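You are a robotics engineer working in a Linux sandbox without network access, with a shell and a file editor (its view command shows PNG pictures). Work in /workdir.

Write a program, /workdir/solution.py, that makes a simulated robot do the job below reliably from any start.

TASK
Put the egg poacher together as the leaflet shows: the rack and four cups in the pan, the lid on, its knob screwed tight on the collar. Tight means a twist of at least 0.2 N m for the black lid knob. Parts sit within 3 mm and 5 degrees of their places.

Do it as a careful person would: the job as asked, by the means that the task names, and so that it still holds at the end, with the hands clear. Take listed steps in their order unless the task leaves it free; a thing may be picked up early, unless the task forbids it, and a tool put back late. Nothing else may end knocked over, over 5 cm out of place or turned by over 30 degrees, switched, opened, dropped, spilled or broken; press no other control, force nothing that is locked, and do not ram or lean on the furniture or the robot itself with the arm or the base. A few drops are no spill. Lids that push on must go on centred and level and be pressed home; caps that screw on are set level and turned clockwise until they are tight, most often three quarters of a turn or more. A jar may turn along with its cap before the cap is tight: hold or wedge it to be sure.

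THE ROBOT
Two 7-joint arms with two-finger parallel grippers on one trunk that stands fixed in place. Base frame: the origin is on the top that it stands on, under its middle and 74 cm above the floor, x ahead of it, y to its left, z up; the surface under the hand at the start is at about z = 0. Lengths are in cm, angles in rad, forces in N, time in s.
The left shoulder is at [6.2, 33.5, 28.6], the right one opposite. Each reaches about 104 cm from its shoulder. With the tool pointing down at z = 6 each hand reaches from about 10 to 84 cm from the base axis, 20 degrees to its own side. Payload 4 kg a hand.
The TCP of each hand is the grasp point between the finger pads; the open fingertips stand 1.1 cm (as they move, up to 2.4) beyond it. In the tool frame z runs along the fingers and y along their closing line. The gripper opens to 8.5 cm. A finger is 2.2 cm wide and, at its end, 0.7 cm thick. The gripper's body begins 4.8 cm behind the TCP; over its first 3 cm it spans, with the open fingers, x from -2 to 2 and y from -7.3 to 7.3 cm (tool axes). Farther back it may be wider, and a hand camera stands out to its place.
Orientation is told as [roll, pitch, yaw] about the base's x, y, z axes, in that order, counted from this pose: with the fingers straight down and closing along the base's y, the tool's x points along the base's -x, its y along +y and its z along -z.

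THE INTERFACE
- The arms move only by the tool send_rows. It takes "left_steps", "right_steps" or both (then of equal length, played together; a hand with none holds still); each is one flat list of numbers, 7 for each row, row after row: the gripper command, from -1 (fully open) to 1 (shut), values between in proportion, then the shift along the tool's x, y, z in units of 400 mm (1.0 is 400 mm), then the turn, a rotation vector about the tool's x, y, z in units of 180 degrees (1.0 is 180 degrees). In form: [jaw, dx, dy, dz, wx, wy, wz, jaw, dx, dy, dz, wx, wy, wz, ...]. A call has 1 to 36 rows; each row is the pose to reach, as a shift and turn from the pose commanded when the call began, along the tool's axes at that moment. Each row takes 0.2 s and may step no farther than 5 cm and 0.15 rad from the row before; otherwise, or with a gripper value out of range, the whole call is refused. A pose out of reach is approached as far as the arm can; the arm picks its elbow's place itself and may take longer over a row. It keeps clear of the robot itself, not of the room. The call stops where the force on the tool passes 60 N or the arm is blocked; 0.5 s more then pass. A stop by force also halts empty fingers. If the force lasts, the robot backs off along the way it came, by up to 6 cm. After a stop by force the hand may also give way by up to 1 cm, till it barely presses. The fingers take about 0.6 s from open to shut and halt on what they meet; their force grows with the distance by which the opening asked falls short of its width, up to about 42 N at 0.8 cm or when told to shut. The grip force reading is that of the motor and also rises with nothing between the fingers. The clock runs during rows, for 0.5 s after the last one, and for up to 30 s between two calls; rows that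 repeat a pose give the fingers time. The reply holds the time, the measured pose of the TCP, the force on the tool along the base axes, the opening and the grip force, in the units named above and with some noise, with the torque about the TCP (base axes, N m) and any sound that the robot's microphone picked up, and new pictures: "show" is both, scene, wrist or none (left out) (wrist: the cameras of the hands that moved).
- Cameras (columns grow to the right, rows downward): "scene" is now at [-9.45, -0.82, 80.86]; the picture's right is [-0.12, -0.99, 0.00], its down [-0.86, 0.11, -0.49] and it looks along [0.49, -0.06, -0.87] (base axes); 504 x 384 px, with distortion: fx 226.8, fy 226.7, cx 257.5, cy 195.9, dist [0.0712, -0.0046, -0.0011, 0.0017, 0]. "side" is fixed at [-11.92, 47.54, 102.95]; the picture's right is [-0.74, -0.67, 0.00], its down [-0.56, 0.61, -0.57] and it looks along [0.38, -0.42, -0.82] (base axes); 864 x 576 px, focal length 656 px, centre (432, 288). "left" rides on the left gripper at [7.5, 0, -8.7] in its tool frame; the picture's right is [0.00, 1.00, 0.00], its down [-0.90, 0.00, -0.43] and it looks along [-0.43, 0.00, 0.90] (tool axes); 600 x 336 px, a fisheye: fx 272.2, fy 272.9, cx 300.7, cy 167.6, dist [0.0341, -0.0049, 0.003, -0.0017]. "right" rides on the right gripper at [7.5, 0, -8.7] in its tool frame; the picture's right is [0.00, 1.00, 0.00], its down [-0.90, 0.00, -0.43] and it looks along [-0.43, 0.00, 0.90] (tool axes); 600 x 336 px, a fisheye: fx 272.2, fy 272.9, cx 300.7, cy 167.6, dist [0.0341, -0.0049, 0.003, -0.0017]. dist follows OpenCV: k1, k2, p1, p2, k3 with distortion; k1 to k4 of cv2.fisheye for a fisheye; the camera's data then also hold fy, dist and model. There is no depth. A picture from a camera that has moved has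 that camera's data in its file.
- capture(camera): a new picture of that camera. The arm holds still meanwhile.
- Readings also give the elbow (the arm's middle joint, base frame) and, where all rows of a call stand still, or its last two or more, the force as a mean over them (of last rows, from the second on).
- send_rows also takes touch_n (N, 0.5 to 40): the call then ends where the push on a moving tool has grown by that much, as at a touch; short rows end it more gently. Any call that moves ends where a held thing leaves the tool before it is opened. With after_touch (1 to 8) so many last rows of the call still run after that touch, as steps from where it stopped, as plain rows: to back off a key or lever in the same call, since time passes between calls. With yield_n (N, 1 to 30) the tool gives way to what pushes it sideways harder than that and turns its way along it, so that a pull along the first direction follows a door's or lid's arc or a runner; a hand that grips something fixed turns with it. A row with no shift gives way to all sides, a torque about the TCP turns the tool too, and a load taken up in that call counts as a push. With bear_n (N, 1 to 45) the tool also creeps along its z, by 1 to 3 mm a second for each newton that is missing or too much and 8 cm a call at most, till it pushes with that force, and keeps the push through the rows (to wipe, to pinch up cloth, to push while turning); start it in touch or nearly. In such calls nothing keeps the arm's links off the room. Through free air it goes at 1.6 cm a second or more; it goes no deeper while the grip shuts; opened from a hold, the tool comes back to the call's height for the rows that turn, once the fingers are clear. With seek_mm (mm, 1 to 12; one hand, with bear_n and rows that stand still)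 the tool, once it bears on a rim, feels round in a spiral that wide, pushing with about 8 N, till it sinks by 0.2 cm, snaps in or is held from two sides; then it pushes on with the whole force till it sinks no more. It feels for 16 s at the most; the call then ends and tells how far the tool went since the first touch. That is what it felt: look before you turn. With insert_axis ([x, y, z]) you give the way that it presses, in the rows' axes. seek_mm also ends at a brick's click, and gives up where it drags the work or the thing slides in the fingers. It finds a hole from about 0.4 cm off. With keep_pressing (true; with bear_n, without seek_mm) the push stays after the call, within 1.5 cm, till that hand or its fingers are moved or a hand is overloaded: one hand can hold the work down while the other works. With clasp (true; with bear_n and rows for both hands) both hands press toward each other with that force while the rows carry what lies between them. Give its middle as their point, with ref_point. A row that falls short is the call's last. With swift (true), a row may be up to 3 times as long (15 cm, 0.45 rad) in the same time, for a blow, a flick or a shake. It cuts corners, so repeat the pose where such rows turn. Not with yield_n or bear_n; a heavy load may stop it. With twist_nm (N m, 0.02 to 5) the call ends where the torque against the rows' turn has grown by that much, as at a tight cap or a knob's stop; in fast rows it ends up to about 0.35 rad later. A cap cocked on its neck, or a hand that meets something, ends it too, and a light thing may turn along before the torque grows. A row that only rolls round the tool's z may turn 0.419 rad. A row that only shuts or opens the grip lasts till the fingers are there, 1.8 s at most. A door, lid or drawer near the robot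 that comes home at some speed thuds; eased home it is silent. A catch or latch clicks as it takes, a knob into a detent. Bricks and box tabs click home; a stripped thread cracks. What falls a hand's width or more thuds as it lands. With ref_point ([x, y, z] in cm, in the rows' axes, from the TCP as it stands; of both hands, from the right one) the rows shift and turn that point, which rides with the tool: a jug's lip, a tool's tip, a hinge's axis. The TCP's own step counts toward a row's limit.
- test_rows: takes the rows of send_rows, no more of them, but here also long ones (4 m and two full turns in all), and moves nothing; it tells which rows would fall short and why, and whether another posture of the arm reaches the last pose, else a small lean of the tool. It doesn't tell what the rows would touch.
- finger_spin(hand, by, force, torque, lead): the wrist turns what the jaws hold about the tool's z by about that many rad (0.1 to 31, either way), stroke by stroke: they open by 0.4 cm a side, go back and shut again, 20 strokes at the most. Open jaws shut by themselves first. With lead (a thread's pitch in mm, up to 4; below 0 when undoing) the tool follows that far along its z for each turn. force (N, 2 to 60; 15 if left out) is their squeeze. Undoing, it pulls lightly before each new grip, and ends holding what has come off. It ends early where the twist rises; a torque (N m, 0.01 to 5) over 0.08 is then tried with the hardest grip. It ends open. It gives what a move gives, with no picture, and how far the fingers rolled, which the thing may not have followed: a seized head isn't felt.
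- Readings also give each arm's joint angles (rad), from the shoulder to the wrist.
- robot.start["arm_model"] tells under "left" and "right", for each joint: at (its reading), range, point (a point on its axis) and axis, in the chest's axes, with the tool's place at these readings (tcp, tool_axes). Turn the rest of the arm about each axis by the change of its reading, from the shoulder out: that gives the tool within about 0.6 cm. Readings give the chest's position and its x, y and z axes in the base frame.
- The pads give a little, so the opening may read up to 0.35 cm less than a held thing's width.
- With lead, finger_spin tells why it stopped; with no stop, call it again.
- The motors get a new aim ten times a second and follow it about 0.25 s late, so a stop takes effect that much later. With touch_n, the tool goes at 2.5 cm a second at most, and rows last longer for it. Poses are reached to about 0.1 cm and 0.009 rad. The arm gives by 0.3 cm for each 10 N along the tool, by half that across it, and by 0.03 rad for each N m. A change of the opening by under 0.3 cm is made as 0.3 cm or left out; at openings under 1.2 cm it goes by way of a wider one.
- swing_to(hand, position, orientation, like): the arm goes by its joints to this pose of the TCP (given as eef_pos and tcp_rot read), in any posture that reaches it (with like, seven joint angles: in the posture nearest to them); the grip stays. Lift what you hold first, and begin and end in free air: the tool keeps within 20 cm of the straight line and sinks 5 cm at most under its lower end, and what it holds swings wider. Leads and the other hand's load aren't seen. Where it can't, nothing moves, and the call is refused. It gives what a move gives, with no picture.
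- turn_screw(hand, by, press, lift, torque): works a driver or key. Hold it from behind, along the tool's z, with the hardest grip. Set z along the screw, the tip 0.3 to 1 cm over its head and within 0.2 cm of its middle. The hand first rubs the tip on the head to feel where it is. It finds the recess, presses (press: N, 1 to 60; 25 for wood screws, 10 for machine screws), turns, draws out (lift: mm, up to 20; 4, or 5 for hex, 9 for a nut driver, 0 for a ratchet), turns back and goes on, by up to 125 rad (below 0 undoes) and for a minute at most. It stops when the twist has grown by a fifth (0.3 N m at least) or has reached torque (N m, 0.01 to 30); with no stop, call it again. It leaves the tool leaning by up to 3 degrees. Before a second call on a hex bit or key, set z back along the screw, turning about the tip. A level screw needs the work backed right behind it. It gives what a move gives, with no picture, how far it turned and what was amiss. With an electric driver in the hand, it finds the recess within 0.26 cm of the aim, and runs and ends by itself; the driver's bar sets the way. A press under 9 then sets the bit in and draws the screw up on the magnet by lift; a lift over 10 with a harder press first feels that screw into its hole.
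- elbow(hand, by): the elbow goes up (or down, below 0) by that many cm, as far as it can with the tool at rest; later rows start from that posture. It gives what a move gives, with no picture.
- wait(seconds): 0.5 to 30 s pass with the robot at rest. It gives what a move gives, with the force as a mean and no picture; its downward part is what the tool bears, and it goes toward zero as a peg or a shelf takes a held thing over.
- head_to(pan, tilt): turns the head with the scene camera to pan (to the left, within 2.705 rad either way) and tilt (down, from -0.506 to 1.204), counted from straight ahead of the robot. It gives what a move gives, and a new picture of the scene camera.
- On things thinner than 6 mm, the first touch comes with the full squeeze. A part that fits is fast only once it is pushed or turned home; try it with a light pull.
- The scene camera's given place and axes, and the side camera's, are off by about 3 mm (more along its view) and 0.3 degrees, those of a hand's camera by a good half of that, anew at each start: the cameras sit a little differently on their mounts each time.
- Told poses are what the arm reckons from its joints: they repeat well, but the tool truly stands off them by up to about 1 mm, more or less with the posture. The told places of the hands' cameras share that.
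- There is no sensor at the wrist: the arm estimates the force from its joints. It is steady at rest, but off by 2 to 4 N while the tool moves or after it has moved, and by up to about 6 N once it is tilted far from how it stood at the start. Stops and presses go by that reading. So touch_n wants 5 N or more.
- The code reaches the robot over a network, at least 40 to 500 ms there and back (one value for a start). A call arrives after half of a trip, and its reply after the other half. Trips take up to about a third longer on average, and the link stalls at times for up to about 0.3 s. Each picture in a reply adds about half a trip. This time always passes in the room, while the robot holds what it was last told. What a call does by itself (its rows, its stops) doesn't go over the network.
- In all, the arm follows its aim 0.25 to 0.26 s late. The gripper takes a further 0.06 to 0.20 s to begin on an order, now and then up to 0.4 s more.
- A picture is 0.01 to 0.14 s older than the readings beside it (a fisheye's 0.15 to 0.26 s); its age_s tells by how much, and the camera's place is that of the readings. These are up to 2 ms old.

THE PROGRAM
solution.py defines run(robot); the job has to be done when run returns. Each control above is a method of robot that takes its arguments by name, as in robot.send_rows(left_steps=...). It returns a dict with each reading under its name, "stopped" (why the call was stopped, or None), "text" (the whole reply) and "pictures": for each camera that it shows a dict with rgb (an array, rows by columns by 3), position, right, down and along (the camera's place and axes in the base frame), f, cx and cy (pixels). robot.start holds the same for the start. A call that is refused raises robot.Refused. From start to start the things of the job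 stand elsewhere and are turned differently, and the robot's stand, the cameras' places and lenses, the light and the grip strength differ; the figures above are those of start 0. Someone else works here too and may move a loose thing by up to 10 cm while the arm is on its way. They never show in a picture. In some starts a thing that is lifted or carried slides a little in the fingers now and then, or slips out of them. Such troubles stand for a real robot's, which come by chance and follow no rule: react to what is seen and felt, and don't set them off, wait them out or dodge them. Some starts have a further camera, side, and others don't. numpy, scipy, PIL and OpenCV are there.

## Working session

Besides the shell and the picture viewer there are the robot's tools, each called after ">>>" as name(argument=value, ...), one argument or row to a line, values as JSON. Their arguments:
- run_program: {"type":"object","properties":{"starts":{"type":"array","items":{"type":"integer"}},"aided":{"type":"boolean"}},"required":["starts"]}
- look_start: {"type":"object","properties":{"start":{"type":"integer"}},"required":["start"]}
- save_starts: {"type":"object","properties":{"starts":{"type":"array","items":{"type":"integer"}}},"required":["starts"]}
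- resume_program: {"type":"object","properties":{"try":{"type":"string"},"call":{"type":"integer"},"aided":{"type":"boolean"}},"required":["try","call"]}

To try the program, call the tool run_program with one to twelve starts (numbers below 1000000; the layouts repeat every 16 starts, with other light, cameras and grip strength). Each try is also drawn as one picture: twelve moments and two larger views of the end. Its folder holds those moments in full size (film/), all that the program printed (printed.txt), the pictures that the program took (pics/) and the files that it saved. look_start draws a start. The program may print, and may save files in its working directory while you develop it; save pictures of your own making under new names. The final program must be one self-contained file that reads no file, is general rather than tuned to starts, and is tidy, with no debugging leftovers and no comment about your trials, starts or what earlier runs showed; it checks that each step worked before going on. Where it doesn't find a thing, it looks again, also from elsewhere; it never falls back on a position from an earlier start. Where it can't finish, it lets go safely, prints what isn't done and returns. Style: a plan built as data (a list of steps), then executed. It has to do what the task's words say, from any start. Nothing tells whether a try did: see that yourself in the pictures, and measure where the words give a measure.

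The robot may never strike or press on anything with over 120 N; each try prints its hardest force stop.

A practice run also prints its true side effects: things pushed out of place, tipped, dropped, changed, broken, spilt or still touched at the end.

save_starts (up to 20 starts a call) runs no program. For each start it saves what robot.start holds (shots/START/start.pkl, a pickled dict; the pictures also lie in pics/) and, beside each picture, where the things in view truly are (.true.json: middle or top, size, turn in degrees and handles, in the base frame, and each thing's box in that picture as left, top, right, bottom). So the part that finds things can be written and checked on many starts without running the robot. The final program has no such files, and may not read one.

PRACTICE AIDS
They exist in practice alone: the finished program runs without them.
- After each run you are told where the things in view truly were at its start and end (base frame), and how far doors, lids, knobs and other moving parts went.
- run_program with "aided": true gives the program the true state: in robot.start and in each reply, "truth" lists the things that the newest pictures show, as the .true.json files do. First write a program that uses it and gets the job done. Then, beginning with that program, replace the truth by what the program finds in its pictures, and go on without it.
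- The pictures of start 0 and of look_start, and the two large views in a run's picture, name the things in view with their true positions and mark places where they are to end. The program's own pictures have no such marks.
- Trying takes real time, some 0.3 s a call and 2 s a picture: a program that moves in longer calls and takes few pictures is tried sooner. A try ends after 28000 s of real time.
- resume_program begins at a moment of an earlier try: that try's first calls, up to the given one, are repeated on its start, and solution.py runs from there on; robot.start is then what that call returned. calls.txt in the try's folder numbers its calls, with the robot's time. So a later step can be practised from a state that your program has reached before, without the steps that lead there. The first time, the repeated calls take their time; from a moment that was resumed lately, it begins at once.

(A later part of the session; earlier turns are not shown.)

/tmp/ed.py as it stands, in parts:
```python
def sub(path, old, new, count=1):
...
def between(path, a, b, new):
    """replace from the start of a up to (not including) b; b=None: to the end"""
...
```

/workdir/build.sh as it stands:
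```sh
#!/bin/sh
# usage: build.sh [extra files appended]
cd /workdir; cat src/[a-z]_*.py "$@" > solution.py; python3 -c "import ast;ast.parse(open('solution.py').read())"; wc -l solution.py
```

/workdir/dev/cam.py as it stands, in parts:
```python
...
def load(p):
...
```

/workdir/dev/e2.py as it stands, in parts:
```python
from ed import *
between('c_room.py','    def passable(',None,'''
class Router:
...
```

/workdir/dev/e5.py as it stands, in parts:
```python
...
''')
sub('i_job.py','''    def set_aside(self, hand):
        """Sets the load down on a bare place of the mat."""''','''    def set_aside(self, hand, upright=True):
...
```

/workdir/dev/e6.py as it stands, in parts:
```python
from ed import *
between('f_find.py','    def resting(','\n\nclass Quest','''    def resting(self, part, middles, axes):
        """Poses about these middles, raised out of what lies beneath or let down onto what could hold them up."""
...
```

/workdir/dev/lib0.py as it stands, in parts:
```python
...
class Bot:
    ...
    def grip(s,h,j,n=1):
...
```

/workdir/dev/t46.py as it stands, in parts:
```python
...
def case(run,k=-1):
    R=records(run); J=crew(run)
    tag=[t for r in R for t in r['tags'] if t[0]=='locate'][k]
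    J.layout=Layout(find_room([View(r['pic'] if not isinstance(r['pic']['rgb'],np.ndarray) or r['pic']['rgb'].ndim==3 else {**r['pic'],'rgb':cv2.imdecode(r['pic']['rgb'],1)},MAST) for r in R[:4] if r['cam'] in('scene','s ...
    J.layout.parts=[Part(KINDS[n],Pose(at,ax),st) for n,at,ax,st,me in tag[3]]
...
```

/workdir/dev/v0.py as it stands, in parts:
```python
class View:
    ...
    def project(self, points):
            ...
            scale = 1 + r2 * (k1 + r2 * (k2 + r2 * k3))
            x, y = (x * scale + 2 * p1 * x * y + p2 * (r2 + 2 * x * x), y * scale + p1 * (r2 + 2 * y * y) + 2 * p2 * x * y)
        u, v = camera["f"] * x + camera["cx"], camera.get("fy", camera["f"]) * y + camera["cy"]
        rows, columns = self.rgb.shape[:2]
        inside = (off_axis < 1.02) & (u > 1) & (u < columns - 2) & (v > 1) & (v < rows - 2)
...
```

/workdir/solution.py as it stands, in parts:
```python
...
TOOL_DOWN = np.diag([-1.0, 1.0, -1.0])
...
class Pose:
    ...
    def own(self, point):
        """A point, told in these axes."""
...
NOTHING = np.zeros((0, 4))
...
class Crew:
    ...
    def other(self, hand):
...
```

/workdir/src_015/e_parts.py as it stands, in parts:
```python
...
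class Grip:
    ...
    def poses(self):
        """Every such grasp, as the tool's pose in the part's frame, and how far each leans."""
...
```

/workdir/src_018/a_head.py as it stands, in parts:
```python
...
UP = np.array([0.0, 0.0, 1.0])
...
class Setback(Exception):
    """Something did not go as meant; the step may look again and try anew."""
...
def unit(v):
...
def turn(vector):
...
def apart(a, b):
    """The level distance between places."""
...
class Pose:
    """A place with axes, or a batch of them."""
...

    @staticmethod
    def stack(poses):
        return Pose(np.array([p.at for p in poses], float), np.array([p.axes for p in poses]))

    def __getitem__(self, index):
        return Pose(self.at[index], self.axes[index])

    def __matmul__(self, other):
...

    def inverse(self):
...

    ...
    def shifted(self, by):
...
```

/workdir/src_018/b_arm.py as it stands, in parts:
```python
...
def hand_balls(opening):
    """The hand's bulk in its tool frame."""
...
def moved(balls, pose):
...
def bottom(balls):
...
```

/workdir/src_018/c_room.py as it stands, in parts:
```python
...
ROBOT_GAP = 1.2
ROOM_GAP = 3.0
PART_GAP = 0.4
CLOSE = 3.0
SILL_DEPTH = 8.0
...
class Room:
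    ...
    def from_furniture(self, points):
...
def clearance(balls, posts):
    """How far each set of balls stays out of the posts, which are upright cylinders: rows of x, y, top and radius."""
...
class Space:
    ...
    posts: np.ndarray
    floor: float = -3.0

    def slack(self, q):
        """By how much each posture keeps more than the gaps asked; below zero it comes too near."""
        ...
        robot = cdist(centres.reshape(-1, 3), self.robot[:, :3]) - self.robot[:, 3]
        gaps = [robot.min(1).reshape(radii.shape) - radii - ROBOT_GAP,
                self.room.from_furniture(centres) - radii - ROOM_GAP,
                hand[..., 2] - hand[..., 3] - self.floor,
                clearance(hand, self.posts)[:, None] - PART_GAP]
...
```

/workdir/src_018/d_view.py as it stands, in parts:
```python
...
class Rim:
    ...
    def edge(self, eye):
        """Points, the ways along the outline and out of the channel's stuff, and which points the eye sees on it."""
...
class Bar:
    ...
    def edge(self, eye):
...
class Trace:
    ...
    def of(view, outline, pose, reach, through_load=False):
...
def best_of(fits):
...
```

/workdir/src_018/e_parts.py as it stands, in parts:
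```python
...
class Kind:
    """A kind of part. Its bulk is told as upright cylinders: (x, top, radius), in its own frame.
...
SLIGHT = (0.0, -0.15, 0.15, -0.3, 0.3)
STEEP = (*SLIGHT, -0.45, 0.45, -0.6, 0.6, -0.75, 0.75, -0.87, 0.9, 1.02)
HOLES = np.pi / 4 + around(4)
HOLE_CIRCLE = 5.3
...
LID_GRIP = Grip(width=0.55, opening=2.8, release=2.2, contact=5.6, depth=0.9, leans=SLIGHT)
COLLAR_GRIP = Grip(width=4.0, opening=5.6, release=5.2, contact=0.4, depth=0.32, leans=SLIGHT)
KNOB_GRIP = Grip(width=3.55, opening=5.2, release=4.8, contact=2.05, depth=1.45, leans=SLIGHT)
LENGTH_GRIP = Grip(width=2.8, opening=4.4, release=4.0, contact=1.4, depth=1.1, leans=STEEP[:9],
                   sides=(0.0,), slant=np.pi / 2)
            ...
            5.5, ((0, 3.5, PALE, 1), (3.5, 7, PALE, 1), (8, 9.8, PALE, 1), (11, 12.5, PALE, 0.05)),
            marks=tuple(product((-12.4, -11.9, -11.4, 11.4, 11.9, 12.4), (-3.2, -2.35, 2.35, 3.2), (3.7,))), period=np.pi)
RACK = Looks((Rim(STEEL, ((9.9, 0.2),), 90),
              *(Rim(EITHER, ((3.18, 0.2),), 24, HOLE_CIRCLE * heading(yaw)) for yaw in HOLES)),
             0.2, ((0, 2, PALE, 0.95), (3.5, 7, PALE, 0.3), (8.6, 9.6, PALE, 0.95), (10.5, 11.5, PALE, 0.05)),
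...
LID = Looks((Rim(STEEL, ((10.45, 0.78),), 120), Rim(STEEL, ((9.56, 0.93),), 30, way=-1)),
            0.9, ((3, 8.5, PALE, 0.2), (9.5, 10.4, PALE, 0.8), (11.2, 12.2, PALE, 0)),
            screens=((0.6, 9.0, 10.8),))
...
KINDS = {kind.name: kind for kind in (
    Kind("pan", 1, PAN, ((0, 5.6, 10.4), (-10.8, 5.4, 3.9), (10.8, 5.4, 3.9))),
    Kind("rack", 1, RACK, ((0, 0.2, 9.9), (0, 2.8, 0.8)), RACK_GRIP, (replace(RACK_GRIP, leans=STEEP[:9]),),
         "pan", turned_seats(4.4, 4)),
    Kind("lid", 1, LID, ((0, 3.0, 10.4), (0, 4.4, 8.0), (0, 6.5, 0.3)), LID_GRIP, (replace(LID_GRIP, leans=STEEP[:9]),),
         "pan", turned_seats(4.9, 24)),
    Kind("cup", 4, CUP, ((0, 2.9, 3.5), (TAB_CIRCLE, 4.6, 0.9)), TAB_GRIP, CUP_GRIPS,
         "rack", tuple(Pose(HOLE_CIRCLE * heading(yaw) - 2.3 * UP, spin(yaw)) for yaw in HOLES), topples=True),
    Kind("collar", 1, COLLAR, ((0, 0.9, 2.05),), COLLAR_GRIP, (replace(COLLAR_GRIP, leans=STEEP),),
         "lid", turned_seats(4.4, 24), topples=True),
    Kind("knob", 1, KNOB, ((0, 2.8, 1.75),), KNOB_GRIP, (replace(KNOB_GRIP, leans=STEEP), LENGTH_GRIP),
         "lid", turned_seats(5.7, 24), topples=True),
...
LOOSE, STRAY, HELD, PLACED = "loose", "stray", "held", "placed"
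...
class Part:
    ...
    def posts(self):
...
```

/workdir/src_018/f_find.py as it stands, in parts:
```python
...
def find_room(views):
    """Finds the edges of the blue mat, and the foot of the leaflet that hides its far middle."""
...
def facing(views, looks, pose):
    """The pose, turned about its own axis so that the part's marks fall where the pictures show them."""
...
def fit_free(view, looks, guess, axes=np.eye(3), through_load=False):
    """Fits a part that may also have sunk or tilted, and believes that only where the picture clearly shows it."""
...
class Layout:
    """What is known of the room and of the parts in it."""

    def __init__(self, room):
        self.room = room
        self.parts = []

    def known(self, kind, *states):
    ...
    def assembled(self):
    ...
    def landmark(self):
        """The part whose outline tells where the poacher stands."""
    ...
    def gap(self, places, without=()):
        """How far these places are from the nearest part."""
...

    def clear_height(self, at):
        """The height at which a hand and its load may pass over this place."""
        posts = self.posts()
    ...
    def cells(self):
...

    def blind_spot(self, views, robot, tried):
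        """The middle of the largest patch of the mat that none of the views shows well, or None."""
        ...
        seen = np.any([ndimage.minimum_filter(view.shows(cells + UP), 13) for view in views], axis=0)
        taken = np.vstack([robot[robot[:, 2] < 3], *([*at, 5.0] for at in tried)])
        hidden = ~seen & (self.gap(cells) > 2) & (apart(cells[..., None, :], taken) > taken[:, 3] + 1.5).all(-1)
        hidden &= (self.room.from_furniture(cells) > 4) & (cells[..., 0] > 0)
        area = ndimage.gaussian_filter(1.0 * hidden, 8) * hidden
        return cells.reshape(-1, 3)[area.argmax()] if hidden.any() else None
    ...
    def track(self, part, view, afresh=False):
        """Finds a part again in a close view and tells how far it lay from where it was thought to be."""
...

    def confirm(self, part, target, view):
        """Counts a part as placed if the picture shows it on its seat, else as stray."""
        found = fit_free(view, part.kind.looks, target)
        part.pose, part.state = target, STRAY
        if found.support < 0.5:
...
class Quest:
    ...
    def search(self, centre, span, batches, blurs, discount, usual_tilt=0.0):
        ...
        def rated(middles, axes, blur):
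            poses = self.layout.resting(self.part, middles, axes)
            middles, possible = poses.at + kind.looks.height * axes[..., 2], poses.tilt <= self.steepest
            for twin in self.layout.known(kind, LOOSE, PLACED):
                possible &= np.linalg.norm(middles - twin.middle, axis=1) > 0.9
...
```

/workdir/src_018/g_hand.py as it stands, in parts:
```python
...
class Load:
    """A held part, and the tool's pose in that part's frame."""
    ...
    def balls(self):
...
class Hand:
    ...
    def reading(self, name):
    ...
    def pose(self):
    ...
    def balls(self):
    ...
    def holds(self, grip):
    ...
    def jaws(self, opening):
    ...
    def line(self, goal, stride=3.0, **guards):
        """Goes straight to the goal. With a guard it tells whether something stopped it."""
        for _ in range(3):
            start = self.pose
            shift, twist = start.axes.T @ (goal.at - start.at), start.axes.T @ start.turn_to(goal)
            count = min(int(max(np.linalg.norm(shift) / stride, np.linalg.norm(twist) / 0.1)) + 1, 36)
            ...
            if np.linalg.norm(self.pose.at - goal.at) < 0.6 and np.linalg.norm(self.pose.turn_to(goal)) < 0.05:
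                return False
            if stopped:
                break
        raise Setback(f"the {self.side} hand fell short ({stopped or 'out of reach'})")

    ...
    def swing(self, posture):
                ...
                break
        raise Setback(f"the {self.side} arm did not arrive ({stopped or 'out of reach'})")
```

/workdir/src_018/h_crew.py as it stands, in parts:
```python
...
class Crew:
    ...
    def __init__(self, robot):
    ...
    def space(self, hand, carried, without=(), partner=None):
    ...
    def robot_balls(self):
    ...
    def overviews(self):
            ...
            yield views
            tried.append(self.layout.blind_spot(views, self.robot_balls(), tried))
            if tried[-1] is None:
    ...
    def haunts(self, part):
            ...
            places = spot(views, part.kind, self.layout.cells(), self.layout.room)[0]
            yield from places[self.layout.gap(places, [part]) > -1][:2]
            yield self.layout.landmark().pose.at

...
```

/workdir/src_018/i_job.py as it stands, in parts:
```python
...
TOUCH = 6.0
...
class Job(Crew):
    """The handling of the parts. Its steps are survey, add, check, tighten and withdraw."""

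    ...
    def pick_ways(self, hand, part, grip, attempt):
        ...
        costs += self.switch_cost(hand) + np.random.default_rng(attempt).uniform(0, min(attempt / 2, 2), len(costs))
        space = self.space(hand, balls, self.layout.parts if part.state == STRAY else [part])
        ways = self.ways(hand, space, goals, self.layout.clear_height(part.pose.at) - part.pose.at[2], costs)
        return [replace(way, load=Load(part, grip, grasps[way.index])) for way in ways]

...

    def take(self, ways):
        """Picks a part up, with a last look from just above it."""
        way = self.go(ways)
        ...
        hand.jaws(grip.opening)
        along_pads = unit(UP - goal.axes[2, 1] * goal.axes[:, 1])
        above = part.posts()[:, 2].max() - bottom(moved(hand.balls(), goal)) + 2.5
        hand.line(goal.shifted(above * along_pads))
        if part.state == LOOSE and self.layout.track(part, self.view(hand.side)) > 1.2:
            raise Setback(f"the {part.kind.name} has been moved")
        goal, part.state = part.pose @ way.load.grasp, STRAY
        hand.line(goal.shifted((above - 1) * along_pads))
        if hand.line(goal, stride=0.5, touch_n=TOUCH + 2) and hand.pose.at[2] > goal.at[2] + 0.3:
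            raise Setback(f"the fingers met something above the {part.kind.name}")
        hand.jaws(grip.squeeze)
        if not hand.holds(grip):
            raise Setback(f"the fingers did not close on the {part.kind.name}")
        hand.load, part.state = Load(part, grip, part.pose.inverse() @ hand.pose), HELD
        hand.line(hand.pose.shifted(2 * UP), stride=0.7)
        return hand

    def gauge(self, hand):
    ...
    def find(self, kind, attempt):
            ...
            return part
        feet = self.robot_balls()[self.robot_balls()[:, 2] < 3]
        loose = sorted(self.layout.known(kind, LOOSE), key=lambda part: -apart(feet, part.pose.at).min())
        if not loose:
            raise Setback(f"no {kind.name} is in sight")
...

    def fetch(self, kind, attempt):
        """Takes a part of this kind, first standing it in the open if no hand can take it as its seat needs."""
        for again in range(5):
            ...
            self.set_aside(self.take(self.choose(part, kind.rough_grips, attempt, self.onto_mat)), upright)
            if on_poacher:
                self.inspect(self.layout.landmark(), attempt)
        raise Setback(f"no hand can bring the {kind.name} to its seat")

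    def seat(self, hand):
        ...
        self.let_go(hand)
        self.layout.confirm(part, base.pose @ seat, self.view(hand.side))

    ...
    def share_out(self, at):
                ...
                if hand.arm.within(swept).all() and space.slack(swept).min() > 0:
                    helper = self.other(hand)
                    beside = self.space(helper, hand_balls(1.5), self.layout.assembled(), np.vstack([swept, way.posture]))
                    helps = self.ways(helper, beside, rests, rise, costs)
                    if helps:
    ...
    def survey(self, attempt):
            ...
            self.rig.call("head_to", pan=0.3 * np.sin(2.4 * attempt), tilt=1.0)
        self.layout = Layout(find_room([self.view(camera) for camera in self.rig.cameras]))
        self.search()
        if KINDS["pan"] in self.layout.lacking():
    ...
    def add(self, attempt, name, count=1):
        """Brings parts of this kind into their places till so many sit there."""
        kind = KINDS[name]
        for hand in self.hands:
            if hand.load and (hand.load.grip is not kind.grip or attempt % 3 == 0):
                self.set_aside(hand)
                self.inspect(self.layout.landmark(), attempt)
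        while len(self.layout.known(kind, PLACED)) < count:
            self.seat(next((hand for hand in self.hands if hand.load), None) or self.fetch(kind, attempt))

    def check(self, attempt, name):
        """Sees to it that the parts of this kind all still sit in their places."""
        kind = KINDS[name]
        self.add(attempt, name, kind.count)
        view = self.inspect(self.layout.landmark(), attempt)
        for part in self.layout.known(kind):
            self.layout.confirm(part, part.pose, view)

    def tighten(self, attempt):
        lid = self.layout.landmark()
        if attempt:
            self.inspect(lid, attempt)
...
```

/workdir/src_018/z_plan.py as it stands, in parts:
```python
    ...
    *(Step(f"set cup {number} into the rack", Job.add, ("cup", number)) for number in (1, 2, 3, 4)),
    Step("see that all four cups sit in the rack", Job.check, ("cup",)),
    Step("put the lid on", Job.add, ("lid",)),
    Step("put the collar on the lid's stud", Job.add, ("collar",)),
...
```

```bash
cd /workdir/dev; cat ed.py; cat > e1.py <<'E'
from ed import *
sub('c_room.py','''    floor: float = -3.0
''','''    floor: float = -3.0
    hand_gap: float = ROOM_GAP
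''')
sub('c_room.py','''        gaps = [robot.min(1).reshape(radii.shape) - radii - ROBOT_GAP,
                self.room.from_furniture(centres) - radii - ROOM_GAP,
''','''        room_gaps = np.repeat([ROOM_GAP, self.hand_gap], [upper.shape[1] + fore.shape[1], hand.shape[1]])
        gaps = [robot.min(1).reshape(radii.shape) - radii - ROBOT_GAP,
                self.room.from_furniture(centres) - radii - room_gaps,
''')
sub('c_room.py','''ROOM_GAP = 3.0
''','''ROOM_GAP = 3.0
LEAST_ROOM_GAP = 0.8
''')
sub('g_hand.py','''        """Goes straight to the goal. With a guard it tells whether something stopped it."""
        for _ in range(3):
''','''        """Goes straight to the goal. With a guard it tells whether something stopped it."""
        bearable = np.linalg.norm(self.reading("wrist_force")) + 10
        for _ in range(3):
''')
sub('g_hand.py','''                return False
            if stopped:
                break
''','''                return False
            if stopped or np.linalg.norm(self.reading("wrist_force")) > bearable:
                break
''')
sub('g_hand.py','''hand fell short ({stopped or 'out of reach'})")''','''hand fell short of its goal. {stopped}")''')
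sub('g_hand.py','''arm did not arrive ({stopped or 'out of reach'})")''','''arm did not arrive. {stopped}")''')
sub('i_job.py','''        space = self.space(hand, balls, self.layout.parts if part.state == STRAY else [part])
''','''        space = self.space(hand, balls, self.layout.parts if part.state == STRAY else [part])
        space.hand_gap = LEAST_ROOM_GAP if attempt else ROOM_GAP
''')
sub('i_job.py','''        along_pads = unit(UP - goal.axes[2, 1] * goal.axes[:, 1])
        above = part.posts()[:, 2].max() - bottom(moved(hand.balls(), goal)) + 2.5
        hand.line(goal.shifted(above * along_pads))
        if part.state == LOOSE and self.layout.track(part, self.view(hand.side)) > 1.2:
            raise Setback(f"the {part.kind.name} has been moved")
        goal, part.state = part.pose @ way.load.grasp, STRAY
        hand.line(goal.shifted((above - 1) * along_pads))
        if hand.line(goal, stride=0.5, touch_n=TOUCH + 2) and hand.pose.at[2] > goal.at[2] + 0.3:
            raise Setback(f"the fingers met something above the {part.kind.name}")
        hand.jaws(grip.squeeze)
        if not hand.holds(grip):
            raise Setback(f"the fingers did not close on the {part.kind.name}")
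        hand.load, part.state = Load(part, grip, part.pose.inverse() @ hand.pose), HELD
        hand.line(hand.pose.shifted(2 * UP), stride=0.7)
        return hand
''','''        back, above = -goal.axes[:, 2], part.posts()[:, 2].max() - bottom(moved(hand.balls(), goal)) + 2.5
        self.approach(hand, goal.shifted(above * back), part.kind)
        if part.state == LOOSE and self.layout.track(part, self.view(hand.side)) > 1.2:
            raise Setback(f"the {part.kind.name} has been moved")
        goal, part.state = part.pose @ way.load.grasp, STRAY
        hand.line(goal.shifted((above - 1) * back))
        self.approach(hand, goal, part.kind)
        hand.jaws(grip.squeeze)
        if not hand.holds(grip):
            raise Setback(f"the fingers did not close on the {part.kind.name}")
        hand.load, part.state = Load(part, grip, part.pose.inverse() @ hand.pose), HELD
        hand.line(hand.pose.shifted(2 * unit(back + UP)), stride=0.7)
        return hand
''')
sub('i_job.py','''    def take(self, ways):
''','''    @staticmethod
    def approach(hand, goal, kind):
        if hand.line(goal, stride=0.5, touch_n=TOUCH + 2) and np.linalg.norm(hand.pose.at - goal.at) > 0.35:
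            raise Setback(f"the fingers met something on their way to the {kind.name}")

    def take(self, ways):
''')
sub('i_job.py','''        if hand.line(goal, stride=0.5, touch_n=TOUCH + 2) and hand.pose.at[2] > goal.at[2] + 0.3:
            raise Setback("the fingers met something above the knob")
''','''        self.approach(hand, goal, KINDS["knob"])
''')
E
python3 e1.py; grep -h "touch_n': 8.0" ../runs/01[78]_*/log.txt | grep -c stopped;  grep -h "touch_n': 8.0" ../runs/01[78]_*/log.txt | wc -l; grep -h "touch_n': 8.0" ../runs/017_*/log.txt | grep stopped | cut -c1-200
```

```text
def sub(path, old, new, count=1):
    path='/workdir/src/'+path
    s = open(path).read()
    assert s.count(old) == count, (path, old[:60], s.count(old))
    open(path, 'w').write(s.replace(old, new))
def between(path, a, b, new):
    """replace from the start of a up to (not including) b; b=None: to the end"""
    path='/workdir/src/'+path
    s = open(path).read()
    assert s.count(a) == 1, (path, a, s.count(a))
    i = s.index(a); j = len(s) if b is None else s.index(b, i + 1)
    open(path, 'w').write(s[:i] + new + s[j:])
10
319
314 570.0 send_ r 11 {'touch_n': 8.0} [44.24, -15.79, 7.51] [-0.237, -0.586, -1.431] w 5.2 0.1 F [2.1, 0.2, 0.1] Mz -0.07 stopped in row 3 (right hand): the force on the tool changed by as much as was
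340 644.8 send_ r 11 {'touch_n': 8.0} [44.63, -15.86, 5.9] [-0.381, -0.421, -1.349] w 5.2 0.1 F [2.1, 0.1, 2.7] Mz -0.04 stopped in row 7 (right hand): the force on the tool changed by as much as was 
356 699.6 send_ r 11 {'touch_n': 8.0} [44.51, -16.08, 6.11] [0.335, 0.283, 1.737] w 5.2 0.0 F [3.0, -0.7, -0.8] Mz -0.14 stopped in row 7 (right hand): the force on the tool changed by as much as was 
```

```bash
cd /workdir/dev; cat > e2.py <<'E'
from ed import *
sub('f_find.py','''    def __init__(self, room):
        self.room = room
        self.parts = []
''','''    def __init__(self, room, robot):
        self.room, self.feet = room, robot[robot[:, 2] < 3]
        self.parts = []
''')
sub('f_find.py','''    def clear_height(self, at):
''','''    def from_feet(self, places):
        """How far these places are from where the robot stands on the mat."""
        return (apart(places[..., None, :], self.feet) - self.feet[:, 3]).min(-1)

    def clear_height(self, at):
''')
sub('f_find.py','''    def blind_spot(self, views, robot, tried):''','''    def blind_spot(self, views, tried):''')
sub('f_find.py','''        taken = np.vstack([robot[robot[:, 2] < 3], *([*at, 5.0] for at in tried)])
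        hidden = ~seen & (self.gap(cells) > 2) & (apart(cells[..., None, :], taken) > taken[:, 3] + 1.5).all(-1)
        hidden &= (self.room.from_furniture(cells) > 4) & (cells[..., 0] > 0)
''','''        hidden = ~seen & (self.gap(cells) > 2) & (self.from_feet(cells) > 1.5)
        hidden &= (self.room.from_furniture(cells) > 4) & (cells[..., 0] > 0)
        for at in tried:
            hidden &= apart(cells, at) > 6.5
''')
sub('f_find.py','''            middles, possible = poses.at + kind.looks.height * axes[..., 2], poses.tilt <= self.steepest
''','''            middles = poses.at + kind.looks.height * axes[..., 2]
            possible = (poses.tilt <= self.steepest) & (self.layout.from_feet(middles) > 0.5)
''')
sub('f_find.py','''    def confirm(self, part, target, view):
        """Counts a part as placed if the picture shows it on its seat, else as stray."""
        found = fit_free(view, part.kind.looks, target)
''','''    def confirm(self, part, target, views):
        """Counts a part as placed if the views show it on its seat, else as stray. Several show its yaw too."""
        found = best_of(fit_free(view, part.kind.looks, target) for view in views)
        if len(views) > 1:
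            found.pose = facing(views, part.kind.looks, found.pose)
''')
sub('h_crew.py','''self.layout.blind_spot(views, self.robot_balls(), tried)''','''self.layout.blind_spot(views, tried)''')
sub('h_crew.py','''            yield from places[self.layout.gap(places, [part]) > -1][:2]
''','''            yield from places[(self.layout.gap(places, [part]) > -1) & (self.layout.from_feet(places) > 1)][:2]
''')
sub('i_job.py','''        feet = self.robot_balls()[self.robot_balls()[:, 2] < 3]
        loose = sorted(self.layout.known(kind, LOOSE), key=lambda part: -apart(feet, part.pose.at).min())
''','''        loose = sorted(self.layout.known(kind, LOOSE), key=lambda part: -self.layout.from_feet(part.pose.at))
''')
sub('i_job.py','''            if on_poacher:
                self.inspect(self.layout.landmark(), attempt)
''','''            if on_poacher:
                self.review(attempt, looks=3)
''')
sub('i_job.py','''    def fetch(self, kind, attempt):
''','''    def review(self, attempt, looks=1):
        """Looks whether the pan has slid, and whether the cups in it sit right as long as they are uncovered."""
        views = [self.inspect(self.layout.landmark(), attempt + look) for look in range(looks)]
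        if not self.layout.known(KINDS["lid"], PLACED):
            for cup in self.layout.known(KINDS["cup"], PLACED):
                self.layout.confirm(cup, cup.pose, views)

    def fetch(self, kind, attempt):
''')
sub('i_job.py','''self.layout.confirm(part, base.pose @ seat, self.view(hand.side))''','''self.layout.confirm(part, base.pose @ seat, [self.view(hand.side)])''')
sub('i_job.py','''        self.layout = Layout(find_room([self.view(camera) for camera in self.rig.cameras]))
''','''        self.layout = Layout(find_room([self.view(camera) for camera in self.rig.cameras]), self.robot_balls())
''')
between('i_job.py','''        kind = KINDS[name]
        for hand in self.hands:
            if hand.load and''','''    def tighten(''','''        kind = KINDS[name]
        while len(self.layout.known(kind, PLACED)) < count:
            hand = next((hand for hand in self.hands if hand.load), None)
            if hand and (hand.load.grip is not kind.grip or attempt % 3 == 0):
                self.set_aside(hand)
                self.inspect(self.layout.landmark(), attempt)
            else:
                self.seat(hand or self.fetch(kind, attempt))

    def check_cups(self, attempt):
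        self.add(attempt, "cup", KINDS["cup"].count)
        self.review(attempt)

    def cover(self, attempt):
        """Puts the lid on, after setting right any cup that it has knocked in a fall."""
        self.add(attempt, "cup", KINDS["cup"].count)
        self.add(attempt, "lid")

''')
sub('i_job.py','''"""The handling of the parts. Its steps are survey, add, check, tighten and withdraw."""''','''"""The handling of the parts, and the steps that the plan is made of."""''')
sub('z_plan.py','''Job.check, ("cup",)),''','''Job.check_cups),''')
sub('z_plan.py','''Step("put the lid on", Job.add, ("lid",)),''','''Step("put the lid on", Job.cover),''')
E
python3 e2.py; grep -n "Layout(" *.py | cut -c1-150; cat fake.py
```

```text
L.py:68:    lay=Layout(None)
e2.py:62:sub('i_job.py','''        self.layout = Layout(find_room([self.view(camera) for camera in self.rig.cameras]))
e2.py:63:''','''        self.layout = Layout(find_room([self.view(camera) for camera in self.rig.cameras]), self.robot_balls())
t20.py:4:    lay=Layout(find_room(list(V.values())))
t28.py:6:    lay=Layout(None); seen=set()
t43.py:10:    J.layout=Layout(true_room(T)); pan=[t for t in T if t['name']=='poacher pan'][0]
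t46.py:7:    J.layout=Layout(find_room([View(r['pic'] if not isinstance(r['pic']['rgb'],np.ndarray) or r['pic']['rgb'].ndim==3 else {**r['pic'],'rgb':
"""kinematic stand-in for the robot, for testing the planning"""
from L import *
import L,os
class Fake:
    class Refused(Exception): pass
    def __init__(s,st):
        s.start=st; s.A=arms(st); s.q={h:np.array(st[h+'_joint angles']) for h in SIDES}; s.w={h:8.5 for h in SIDES}; s.t=0; s.n=0; s.want=None; s.log=[]; s.turn=0; s.M=0
    def reply(s,stopped=None):
        r={'stopped':stopped,'pictures':{c:None for c in('left','right','scene')},'time_s':s.t}
        for h in SIDES:
            t=s.A[h].forward(s.q[h][None])[0][0]
            r.update({h+'_eef_pos':t.at,h+'_tcp_rot':Rotation.from_matrix(t.axes@TOOL_DOWN).as_euler('xyz'),h+'_joint angles':s.q[h],h+'_gripper_width':s.w[h],h+'_moment':[0,0,s.M],h+'_wrist_force':[0,0,0]})
        return r
    def wait(s,seconds): s.t+=seconds+.3; return s.reply()
    def capture(s,camera): s.t+=.4; return s.reply()
    def swing_to(s,hand,position,orientation,like):
        d=np.abs(np.array(like)-s.q[hand]).max(); s.t+=d/.35+1; s.q[hand]=np.array(like); s.n+=1; s.log.append(f'{hand[0]}{d:.1f}'); return s.reply()
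    def send_rows(s,touch_n=None,twist_nm=None,**k):
        (key,v),=k.items(); h=key.split('_')[0]; v=np.reshape(v,(-1,7)); assert len(v)<=36
        t=s.A[h].forward(s.q[h][None])[0][0]; stopped=None
        if touch_n and s.short: v[:,1:4]*=1-s.short/np.linalg.norm(v[-1,1:4]*40); stopped='touch'; s.short=0
        for r in v:
            g=t@Pose(r[1:4]*40,turn(r[4:]*np.pi)); s.q[h]=s.A[h].follow(s.q[h][None],g)[0][0]
        w=(1-v[-1,0])/2*8.5; s.w[h]=s.want if w==0 or abs(w-6)<1e-6 else w; s.M=s.M*(w==0)
        if twist_nm:
            s.turn+=v[-1,6]*np.pi
            if s.turn>25: stopped='twist'; s.M=.6
        s.t+=.2*len(v)+.8+(.5 if len(v)==1 else 0); return s.reply(stopped)
    short=0
def play(st,T,verbose=False):
    F=Fake(st)
    L.find_room=lambda views:true_room(T)
    def discover(self,views):
        if not self.parts: self.parts=[Part(KINDS[t['kind']],Pose(np.array([*t['centre'][:2],0.]),spin(np.radians(t['yaw']))),PLACED if t['kind']=='pan' else LOOSE) for t in T if t['kind'] in KINDS]
        else: return
        if os.environ.get('TOPPLE'):
            rng=np.random.default_rng(int(T[0]['centre'][0]*10)); tilts=[2.88,1.1,2.88,0.5,np.pi]
            for p,tilt in zip(self.known(KINDS['cup'])+self.known(KINDS['knob']),tilts):
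                p.pose=Pose(p.pose.at+p.kind.dip(tilt)*UP,turn(tilt*heading(rng.uniform(0,7)))@p.pose.axes); p.state=STRAY
    def confirm(self,part,target,view): part.pose,part.state=target,PLACED
    Layout.discover=discover; Layout.track=lambda *a,**k:0; Job.gauge=lambda *a:0; Layout.confirm=confirm; Crew.view=lambda *a:F.wait(1); Job.press=lambda *a:0
    def take(self,ways):
        h=O['take'](self,ways); part,grip=h.load.part,h.load.grip
        F.log.append(f"[{part.kind.name}{'' if grip is part.kind.grip else '*%.1f'%grip.width} {h.side[0]} {np.pi-h.pose.tilt:.2f}]"); return h
    def go(self,ways,alone=True):
        w=O['go'](self,ways,alone)
        if w.load: F.want=w.load.grip.width
        return w
    def hunt(self,part,attempt):
        if part.pose.tilt<.99 and part.pose.at[2]<3: part.pose,part.state=part.pose.level(0.),LOOSE
    def let_go(self,hand):
        if hand.load.grip is not hand.load.part.kind.grip: F.log.append(f"[down {np.pi-hand.pose.tilt:.2f} tilt {hand.load.part.pose.tilt:.2f} z {bottom(moved(hand_balls(hand.width),hand.pose)):.1f}]")
        O['let_go'](self,hand)
    Job.go=go; Job.hunt=hunt; Job.let_go=let_go
    def lower(self,hand,target): F.short=.7; return O['lower'](self,hand,target)
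    def steady(self,helps): F.short=1; F.want=3.55; return O['steady'](self,helps)
    Job.take=take; Job.lower=lower; Job.steady=steady
    t0=time.time(); run(F); print(f'   sim {F.t:.0f}s cpu {time.time()-t0:.0f}s swings {F.n}',' '.join(l for l in F.log if verbose or l[0]=='['))
O={k:getattr(Job,k) for k in('take','lower','steady','go','let_go')}
if __name__=='__main__':
    for s in map(int,sys.argv[1:]):
        print(s,end=' '); play(start(s),truth(s),len(sys.argv)<4)
```

```bash
cd /workdir/dev; sed -i 's/lay=Layout(None)/lay=Layout(None,MAST)/' L.py; sed -i 's/Layout(true_room(T))/Layout(true_room(T),J.robot_balls())/' t43.py; sed -i "s/ if r\['cam'\] in('scene','side')\]))/ if r['cam'] in('scene','side')]),J.robot_balls())/" t46.py
python3 - <<'E'
s=open('t46.py').read()
s=s[:s.index("if __name__")]+'''if __name__=='__main__':
  for run,k in (('018_start85',-1),('018_start91',-1),('018_start94',5),('018_start86',-3)):
    J,p=case(run,k)
    if run[-2:]=='94': p.pose=Pose(np.array([50.4,-26.15,1.0]),turn(1.19*unit(np.cross(UP,np.array([50.1-50.4,-27.35+26.15,0])))))
    for att in (1,2,4):
        W=sorted(J.choose(p,p.kind.rough_grips,att,J.onto_mat),key=lambda w:w.cost)
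        for w in W[:1]:
            g=p.pose@w.load.grasp; b=moved(hand_balls(w.load.grip.opening),g)
            print(att,len(W),w.hand.side,w.load.grip.width,'cost %.1f'%w.cost,'back',-g.axes[:,2],'closing',g.axes[:,1],'clear %.2f'%clearance(b,J.layout.posts([p])),'leaflet %.1f'%(J.layout.room.from_furniture(b[:,:3])-b[:,3]).min())
'''
open('t46.py','w').write(s)
E
python3 t46.py; python3 fake.py 0 3 5 9 2>&1 | cut -c1-300
```

```text
018_start85 Room(right=np.float64(-51.5), left=np.float64(68.5), near=np.float64(-9.0), far=np.float64(79.0), leaflet=array([57.5,  6. ,  0. ])) [66.6, 6.1, 13.3] [ 54.85 -10.38   2.77] 3.095899696113355 [39.07  9.73  4.9 ] -1.5576667335996843
1 34 left 3.55 cost 21.5 back [-0.76 -0.06  0.64] closing [-0.06  1.    0.02] clear 2.17 leaflet 1.9
2 35 left 3.55 cost 21.7 back [-0.76 -0.06  0.64] closing [-0.06  1.    0.02] clear 2.17 leaflet 1.9
4 40 left 3.55 cost 22.0 back [-0.76 -0.06  0.64] closing [-0.06  1.    0.02] clear 2.17 leaflet 1.9
018_start91 Room(right=np.float64(-76.0), left=np.float64(43.0), near=np.float64(-14.0), far=np.float64(73.0), leaflet=array([ 52. , -15.5,   0. ])) [61.8, -15.6, 13.3] [ 46.89 -34.2    2.02] 1.7004823170085641 [ 30.36 -15.56   4.9 ] -1.5681838202808036
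1 86 right 3.55 cost 17.7 back [-0.15  0.04  0.99] closing [-0.03  1.   -0.04] clear 7.67 leaflet 2.0
2 85 right 3.55 cost 18.1 back [-0.15  0.04  0.99] closing [-0.03  1.   -0.04] clear 7.67 leaflet 2.0
4 88 right 3.55 cost 18.2 back [-0.15  0.04  0.99] closing [-0.03  1.   -0.04] clear 7.67 leaflet 2.0
018_start94 Room(right=np.float64(-81.5), left=np.float64(38.5), near=np.float64(-9.0), far=np.float64(79.0), leaflet=array([ 56.5, -19.5,   0. ])) [65.7, -18.9, 13.3] [ 39.03 -21.87   0.  ] 0.0 [ 38.98 -21.43   0.  ] -0.034409886968677784
1 118 right 0.75 cost 4.8 back [-0.16 -0.55  0.82] closing [-0.61 -0.59 -0.52] clear 0.97 leaflet 2.5
2 128 right 0.75 cost 5.2 back [-0.16 -0.55  0.82] closing [-0.61 -0.59 -0.52] clear 0.97 leaflet 2.5
4 159 right 0.75 cost 5.8 back [-0.16 -0.55  0.82] closing [-0.61 -0.59 -0.52] clear 0.97 leaflet 2.5
018_start86 Room(right=np.float64(-55.5), left=np.float64(64.0), near=np.float64(-9.0), far=np.float64(78.5), leaflet=array([57.,  5.,  0.])) [66.8, 4.4, 13.3] [-0.02  0.51  3.07] 2.3251839983084284 [34.85  4.86  4.9 ] -1.5681395110878553
0 The egg poacher is put together.
   sim 541s cpu 12s swings 42 [rack l 0.00] [cup l 0.00] [cup l 0.00] [cup r 0.00] [cup r 0.00] [lid r 0.00] [collar l 0.30] [knob l 0.15]
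3 The egg poacher is put together.
   sim 546s cpu 10s swings 39 [rack r 0.00] [cup r 0.00] [cup r 0.00] [cup l 0.15] [cup r 0.00] [lid r 0.00] [collar r 0.00] [knob r 0.15]
5 The egg poacher is put together.
   sim 610s cpu 13s swings 40 [rack l 0.00] [cup l 0.00] [cup r 0.00] [cup*6.7 r 0.00] [down 0.00 tilt 0.00 z 1.4] [cup r 0.00] [cup*0.8 r 0.52] [down 0.52 tilt 0.00 z 1.5] [cup l 0.00] [lid l 0.00] [collar l 0.00] [knob l 0.15]
9 The egg poacher is put together.
   sim 627s cpu 14s swings 49 [rack l 0.00] [cup l 0.00] [cup l 0.15] [cup*6.7 r 0.00] [down 0.00 tilt 0.00 z 1.4] [cup r 0.00] [cup*6.7 r 0.15] [down 0.15 tilt 0.00 z 1.5] [cup l 0.00] [lid r 0.00] [collar l 0.15] [knob l 0.30]
```

```bash
cd /workdir/dev; python3 - <<'E'
s=open('t46.py').read()
s=s.replace("if t[0]=='locate'][k]","if t[0]=='locate' and t[1]=='knob'][k]").replace("(('018_start85',-1),('018_start91',-1),('018_start94',5),('018_start86',-3))","(('018_start94',1),('018_start86',12),('018_start86',4),('017_start75',1))")
s=''.join(l for l in s.splitlines(True) if "run[-2:]=='94'" not in l)
s=s.replace("for w in W[:1]:","print(p.pose.axes[:,2])\n        for w in W[:1]+[w for w in W if w.load.grip.width<3][:1]:")
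open('t46.py','w').write(s)
E
python3 t46.py
```

```text
018_start94 Room(right=np.float64(-81.5), left=np.float64(38.5), near=np.float64(-9.0), far=np.float64(79.0), leaflet=array([ 56.5, -19.5,   0. ])) [65.7, -18.9, 13.3] [ 50.38 -26.11   1.09] 1.226870457976442 [ 37.93 -22.06   4.9 ] -0.006751672989677468
[-0.19 -0.92  0.34]
1 195 right 3.55 cost 13.2 back [-0.17 -0.75  0.64] closing [-0.98  0.2  -0.03] clear -0.99 leaflet 3.1
1 195 right 2.8 cost 39.5 back [0.07 0.33 0.94] closing [ 0.19  0.92 -0.34] clear -2.83 leaflet 2.5
[-0.19 -0.92  0.34]
2 189 right 3.55 cost 22.1 back [-0.17 -0.75  0.64] closing [-0.98  0.2  -0.03] clear -0.99 leaflet 3.1
2 189 right 2.8 cost 59.5 back [0.07 0.33 0.94] closing [ 0.19  0.92 -0.34] clear -2.83 leaflet 2.5
[-0.19 -0.92  0.34]
4 192 right 3.55 cost 38.9 back [-0.17 -0.75  0.64] closing [-0.98  0.2  -0.03] clear -0.99 leaflet 3.1
4 192 right 2.8 cost 98.7 back [0.07 0.33 0.94] closing [ 0.19  0.92 -0.34] clear -2.83 leaflet 2.5
018_start86 Room(right=np.float64(-55.5), left=np.float64(64.0), near=np.float64(-9.0), far=np.float64(78.5), leaflet=array([57.,  5.,  0.])) [66.8, 4.4, 13.3] [42.41 -4.52  1.68] 1.1248489876814491 [35.31  4.27  4.9 ] -1.5681395110878553
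[-0.45  0.78  0.43]
1 120 right 3.55 cost 22.9 back [0.17 0.12 0.98] closing [-0.8  -0.57  0.2 ] clear -2.26 leaflet 10.7
1 120 right 2.8 cost 39.9 back [ 0.46 -0.21  0.86] closing [ 0.45 -0.78 -0.43] clear -3.05 leaflet 5.0
[-0.45  0.78  0.43]
2 144 right 3.55 cost 37.5 back [ 0.25 -0.    0.97] closing [-0.8  -0.57  0.2 ] clear -2.00 leaflet 9.4
2 144 right 2.8 cost 60.9 back [ 0.46 -0.21  0.86] closing [ 0.45 -0.78 -0.43] clear -3.05 leaflet 5.0
[-0.45  0.78  0.43]
4 170 right 3.55 cost 66.6 back [ 0.25 -0.    0.97] closing [-0.8  -0.57  0.2 ] clear -2.00 leaflet 9.4
4 170 left 2.8 cost 102.7 back [-0.05 -0.5   0.86] closing [-0.45  0.78  0.43] clear -3.07 leaflet 12.3
018_start86 Room(right=np.float64(-55.5), left=np.float64(64.0), near=np.float64(-9.0), far=np.float64(78.5), leaflet=array([57.,  5.,  0.])) [66.8, 4.4, 13.3] [41.42 -5.85  0.  ] 2.1073424255447017e-08 [35.38  4.53  4.9 ] -1.5681395110878553
[0. 0. 1.]
1 89 right 3.55 cost 7.6 back [ 0.12 -0.09  0.99] closing [-0.62 -0.79  0.  ] clear -0.60 leaflet 9.4
[0. 0. 1.]
2 92 right 3.55 cost 13.3 back [ 0.12 -0.09  0.99] closing [-0.62 -0.79  0.  ] clear -0.60 leaflet 9.4
[0. 0. 1.]
4 91 right 3.55 cost 25.3 back [ 0.12 -0.09  0.99] closing [-0.62 -0.79  0.  ] clear -0.60 leaflet 9.4
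017_start75 Room(right=np.float64(-75.0), left=np.float64(44.0), near=np.float64(-14.0), far=np.float64(74.0), leaflet=array([ 53., -15.,   0.])) [61.8, -15.6, 13.3] [ 37.16 -40.11   0.  ] 0.0 [ 30.31 -15.48   4.9 ] -1.5659664485015792
[0. 0. 1.]
1 39 right 3.55 cost 1.0 back [-0. -0.  1.] closing [ 0.35 -0.94  0.  ] clear 5.80 leaflet 10.1
[0. 0. 1.]
2 32 right 3.55 cost 0.9 back [-0. -0.  1.] closing [-0.17 -0.99  0.  ] clear 6.69 leaflet 10.9
[0. 0. 1.]
4 53 right 3.55 cost 1.4 back [-0. -0.  1.] closing [ 0.35 -0.94  0.  ] clear 5.80 leaflet 10.1
```

```bash
cd /workdir/dev; cat > e3.py <<'E'
from ed import *
sub('e_parts.py','''    Kind("lid", 1, LID, ((0, 3.0, 10.4), (0, 4.4, 8.0), (0, 6.5, 0.3)), LID_GRIP, (replace(LID_GRIP, leans=STEEP[:9]),),
''','''    Kind("lid", 1, LID, ((0, 3.0, 10.4), (0, 4.4, 8.0), (0, 6.5, 0.3)), LID_GRIP, (replace(LID_GRIP, leans=FAIR),),
''')
sub('e_parts.py','''STEEP = (*SLIGHT, -0.45, 0.45, -0.6, 0.6, -0.75, 0.75, -0.87, 0.9, 1.02)
''','''FAIR = (*SLIGHT, -0.45, 0.45, -0.6, 0.6)
STEEP = (*FAIR, -0.75, 0.75, -0.87, 0.9, 1.02)
''')
sub('e_parts.py','STEEP[:9]','FAIR',2)
sub('e_parts.py','(replace(COLLAR_GRIP, leans=STEEP),)','(replace(COLLAR_GRIP, opening=5.2, leans=STEEP),)')
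sub('e_parts.py','(replace(KNOB_GRIP, leans=STEEP), LENGTH_GRIP)','(replace(KNOB_GRIP, opening=4.5, leans=STEEP), LENGTH_GRIP)')
sub('e_parts.py','''            marks=tuple(product((-12.4, -11.9, -11.4, 11.4, 11.9, 12.4), (-3.2, -2.35, 2.35, 3.2), (3.7,))), period=np.pi)
''','''            marks=tuple(product((-12.4, -11.9, -11.4, 11.4, 11.9, 12.4), (-3.2, -2.35, 2.35, 3.2), (3.7,))),
            period=np.pi)
''')
E
python3 e3.py; cd ..; ./build.sh; python3 -m pyflakes solution.py; awk 'length>120{print FILENAME": "FNR": "$0}' src/*.py
```

```text
1804 solution.py
src/d_view.py: 51:             x, y = x * scale + 2 * p1 * x * y + p2 * (r2 + 2 * x * x), y * scale + p1 * (r2 + 2 * y * y) + 2 * p2 * x * y
src/f_find.py: 124:         return np.vstack([NOTHING, *(part.posts() for part in self.parts if part.state != HELD and part not in without)])
src/f_find.py: 242:                 points, _, out, outmost = replace(rim, count=round(2.6 * np.sqrt(rim.count))).edge(poses.own(view.eye.at))
src/g_hand.py: 51:         return Pose(self.reading("eef_pos"), Rotation.from_euler("xyz", self.reading("tcp_rot")).as_matrix() @ TOOL_DOWN)
src/i_job.py: 223:                     beside = self.space(helper, hand_balls(1.5), self.layout.assembled(), np.vstack([swept, way.posture]))
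python3.13: No module named pyflakes
```

```bash
cd /workdir/dev; cat > e4.py <<'E'
from ed import *
sub('d_view.py','''            x, y = x * scale + 2 * p1 * x * y + p2 * (r2 + 2 * x * x), y * scale + p1 * (r2 + 2 * y * y) + 2 * p2 * x * y
''','''            x, y = (x * scale + 2 * p1 * x * y + p2 * (r2 + 2 * x * x),
                    y * scale + 2 * p2 * x * y + p1 * (r2 + 2 * y * y))
''')
sub('f_find.py','''        return np.vstack([NOTHING, *(part.posts() for part in self.parts if part.state != HELD and part not in without)])
''','''        resting = [part for part in self.parts if part.state != HELD and part not in without]
        return np.vstack([NOTHING, *(part.posts() for part in resting)])
''')
sub('f_find.py','''                points, _, out, outmost = replace(rim, count=round(2.6 * np.sqrt(rim.count))).edge(poses.own(view.eye.at))
''','''                sparse = replace(rim, count=round(2.6 * np.sqrt(rim.count)))
                points, _, out, outmost = sparse.edge(poses.own(view.eye.at))
''')
sub('g_hand.py','''        return Pose(self.reading("eef_pos"), Rotation.from_euler("xyz", self.reading("tcp_rot")).as_matrix() @ TOOL_DOWN)
''','''        turned = Rotation.from_euler("xyz", self.reading("tcp_rot")).as_matrix()
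        return Pose(self.reading("eef_pos"), turned @ TOOL_DOWN)
''')
sub('i_job.py','''                    helper = self.other(hand)
                    beside = self.space(helper, hand_balls(1.5), self.layout.assembled(), np.vstack([swept, way.posture]))
''','''                    helper, busy = self.other(hand), np.vstack([swept, way.posture])
                    beside = self.space(helper, hand_balls(1.5), self.layout.assembled(), busy)
''')
E
python3 e4.py; cd ..; ./build.sh; cat > dev/unused.py <<'E'
import ast,re,collections
s=open('/workdir/solution.py').read(); t=ast.parse(s)
names=collections.Counter(re.findall(r'[A-Za-z_]\w*',s))
for n in ast.walk(t):
    if isinstance(n,(ast.FunctionDef,ast.ClassDef)) and names[n.name]<2: print('def',n.name)
    if isinstance(n,ast.Name) and isinstance(n.ctx,ast.Store) and names[n.id]<2 and n.id!='_': print('var',n.id)
    if isinstance(n,ast.alias) and names[n.asname or n.name]<2: print('import',n.name)
    if isinstance(n,ast.FunctionDef):
        used=collections.Counter(m.id for m in ast.walk(n) if isinstance(m,ast.Name) and isinstance(m.ctx,ast.Load))
        for a in n.args.args:
            if a.arg!='self' and not used[a.arg]: print('arg',n.name,a.arg)
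        for m in ast.walk(n):
            if isinstance(m,ast.Name) and isinstance(m.ctx,ast.Store) and not used[m.id] and m.id!='_': print('local',n.name,m.id)
E
python3 dev/unused.py; awk 'length>120' solution.py; cd dev; python3 fake.py 1 2 4 6 2>&1 | cut -c1-200; TOPPLE=1 python3 fake.py 7 8 10 11 | cut -c1-600; cd ..; ./build.sh dev/w_log.py dev/w_cmp.py
```

```text
1808 solution.py
def run
def __getitem__
def __matmul__
arg withdraw attempt
1 The egg poacher is put together.
   sim 604s cpu 14s swings 45 [rack r 0.00] [cup r 0.00] [cup l 0.00] [cup l 0.15] [cup r 0.00] [lid r 0.00] [collar r 0.30] [knob*3.5 l 0.60] [down 0.60 tilt 0.00 z 0.7] [knob l 0.00]
2 The egg poacher is put together.
   sim 553s cpu 9s swings 41 [rack r 0.00] [cup r 0.00] [cup l 0.00] [cup r 0.15] [cup r 0.00] [lid r 0.00] [collar l 0.15] [knob l 0.30]
4 The egg poacher is put together.
   sim 577s cpu 10s swings 39 [rack l 0.00] [cup l 0.15] [cup l 0.00] [cup*6.7 r 0.15] [down 0.15 tilt 0.00 z 1.5] [cup r 0.00] [cup r 0.00] [lid r 0.00] [collar l 0.00] [knob l 0.00]
6 The egg poacher is put together.
   sim 685s cpu 15s swings 52 [rack l 0.00] [cup r 0.00] [cup r 0.00] [cup*6.7 r 0.30] [down 0.30 tilt 0.00 z 1.5] [cup l 0.00] [cup*6.7 l 0.00] [down 0.00 tilt 0.00 z 1.4] [cup l 0.00] [lid r 0.00] [
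7 The egg poacher is put together.
   sim 816s cpu 60s swings 59 [rack l 0.00] [cup*6.7 l 0.75] [down 1.13 tilt 1.52 z 0.8] [cup*6.7 l 0.79] [down 0.77 tilt 0.00 z 1.4] [cup l 0.00] [cup*0.8 l 0.53] [down 0.58 tilt 0.00 z 1.6] [cup l 0.00] [cup*6.7 l 1.02] [down 0.87 tilt 0.99 z 1.5] [cup*0.8 l 0.49] [down 0.52 tilt 0.00 z 1.5] [cup l 0.00] [cup l 0.15] [lid r 0.00] [collar l 0.15] [knob*3.5 r 0.87] [down 1.02 tilt 1.25 z 0.1] [knob*3.5 l 0.60] [down 0.65 tilt 0.00 z 0.7] [knob l 0.00]
8 The egg poacher is put together.
   sim 797s cpu 57s swings 60 [rack l 0.00] [cup*6.7 l 1.02] [down 0.87 tilt 0.99 z 1.5] [cup*0.8 l 0.49] [down 0.52 tilt 0.00 z 1.5] [cup l 0.00] [cup*0.8 l 0.65] [down 0.58 tilt 0.00 z 1.6] [cup l 0.00] [cup*6.7 l 1.02] [down 0.87 tilt 1.51 z 1.7] [cup*0.8 l 1.03] [down 0.50 tilt 0.00 z 1.5] [cup l 0.00] [cup l 0.00] [lid r 0.00] [collar l 0.00] [knob*3.5 l 0.87] [down 1.02 tilt 1.25 z 0.1] [knob*3.5 l 0.45] [down 0.80 tilt 0.00 z 0.7] [knob l 0.00]
10 The egg poacher is put together.
   sim 813s cpu 80s swings 62 [rack r 0.00] [cup*6.7 r 0.75] [down 1.13 tilt 1.01 z 0.6] [cup*6.7 r 0.45] [down 0.56 tilt 0.00 z 1.5] [cup r 0.00] [cup*0.8 r 0.58] [down 0.52 tilt 0.00 z 1.5] [cup r 0.00] [cup*6.7 r 0.75] [down 1.13 tilt 1.00 z 0.7] [cup*6.7 r 0.45] [down 0.55 tilt 0.00 z 1.5] [cup r 0.00] [cup l 0.00] [lid r 0.00] [collar l 0.00] [knob*3.5 r 0.87] [down 1.02 tilt 1.25 z 0.1] [knob*3.5 r 0.60] [down 0.65 tilt 0.00 z 0.7] [knob r 0.00]
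11 The egg poacher is put together.
   sim 856s cpu 75s swings 62 [rack r 0.00] [cup*6.7 l 0.75] [down 1.13 tilt 1.52 z 0.8] [cup*6.7 l 0.79] [down 0.77 tilt 0.00 z 1.4] [cup l 0.00] [cup*0.8 l 0.63] [down 0.50 tilt 0.00 z 1.5] [cup l 0.00] [cup*6.7 r 0.15] [down 1.13 tilt 1.60 z 1.2] [cup*6.7 r 0.60] [down 1.00 tilt 0.00 z 1.5] [cup r 0.00] [cup*0.8 r 0.52] [down 0.52 tilt 0.00 z 1.5] [cup r 0.00] [lid r 0.00] [collar r 0.30] [knob*3.5 r 0.87] [down 1.02 tilt 1.25 z 0.1] [knob*3.5 r 0.60] [down 0.65 tilt 0.00 z 0.7] [knob r 0.00]
1931 solution.py
```

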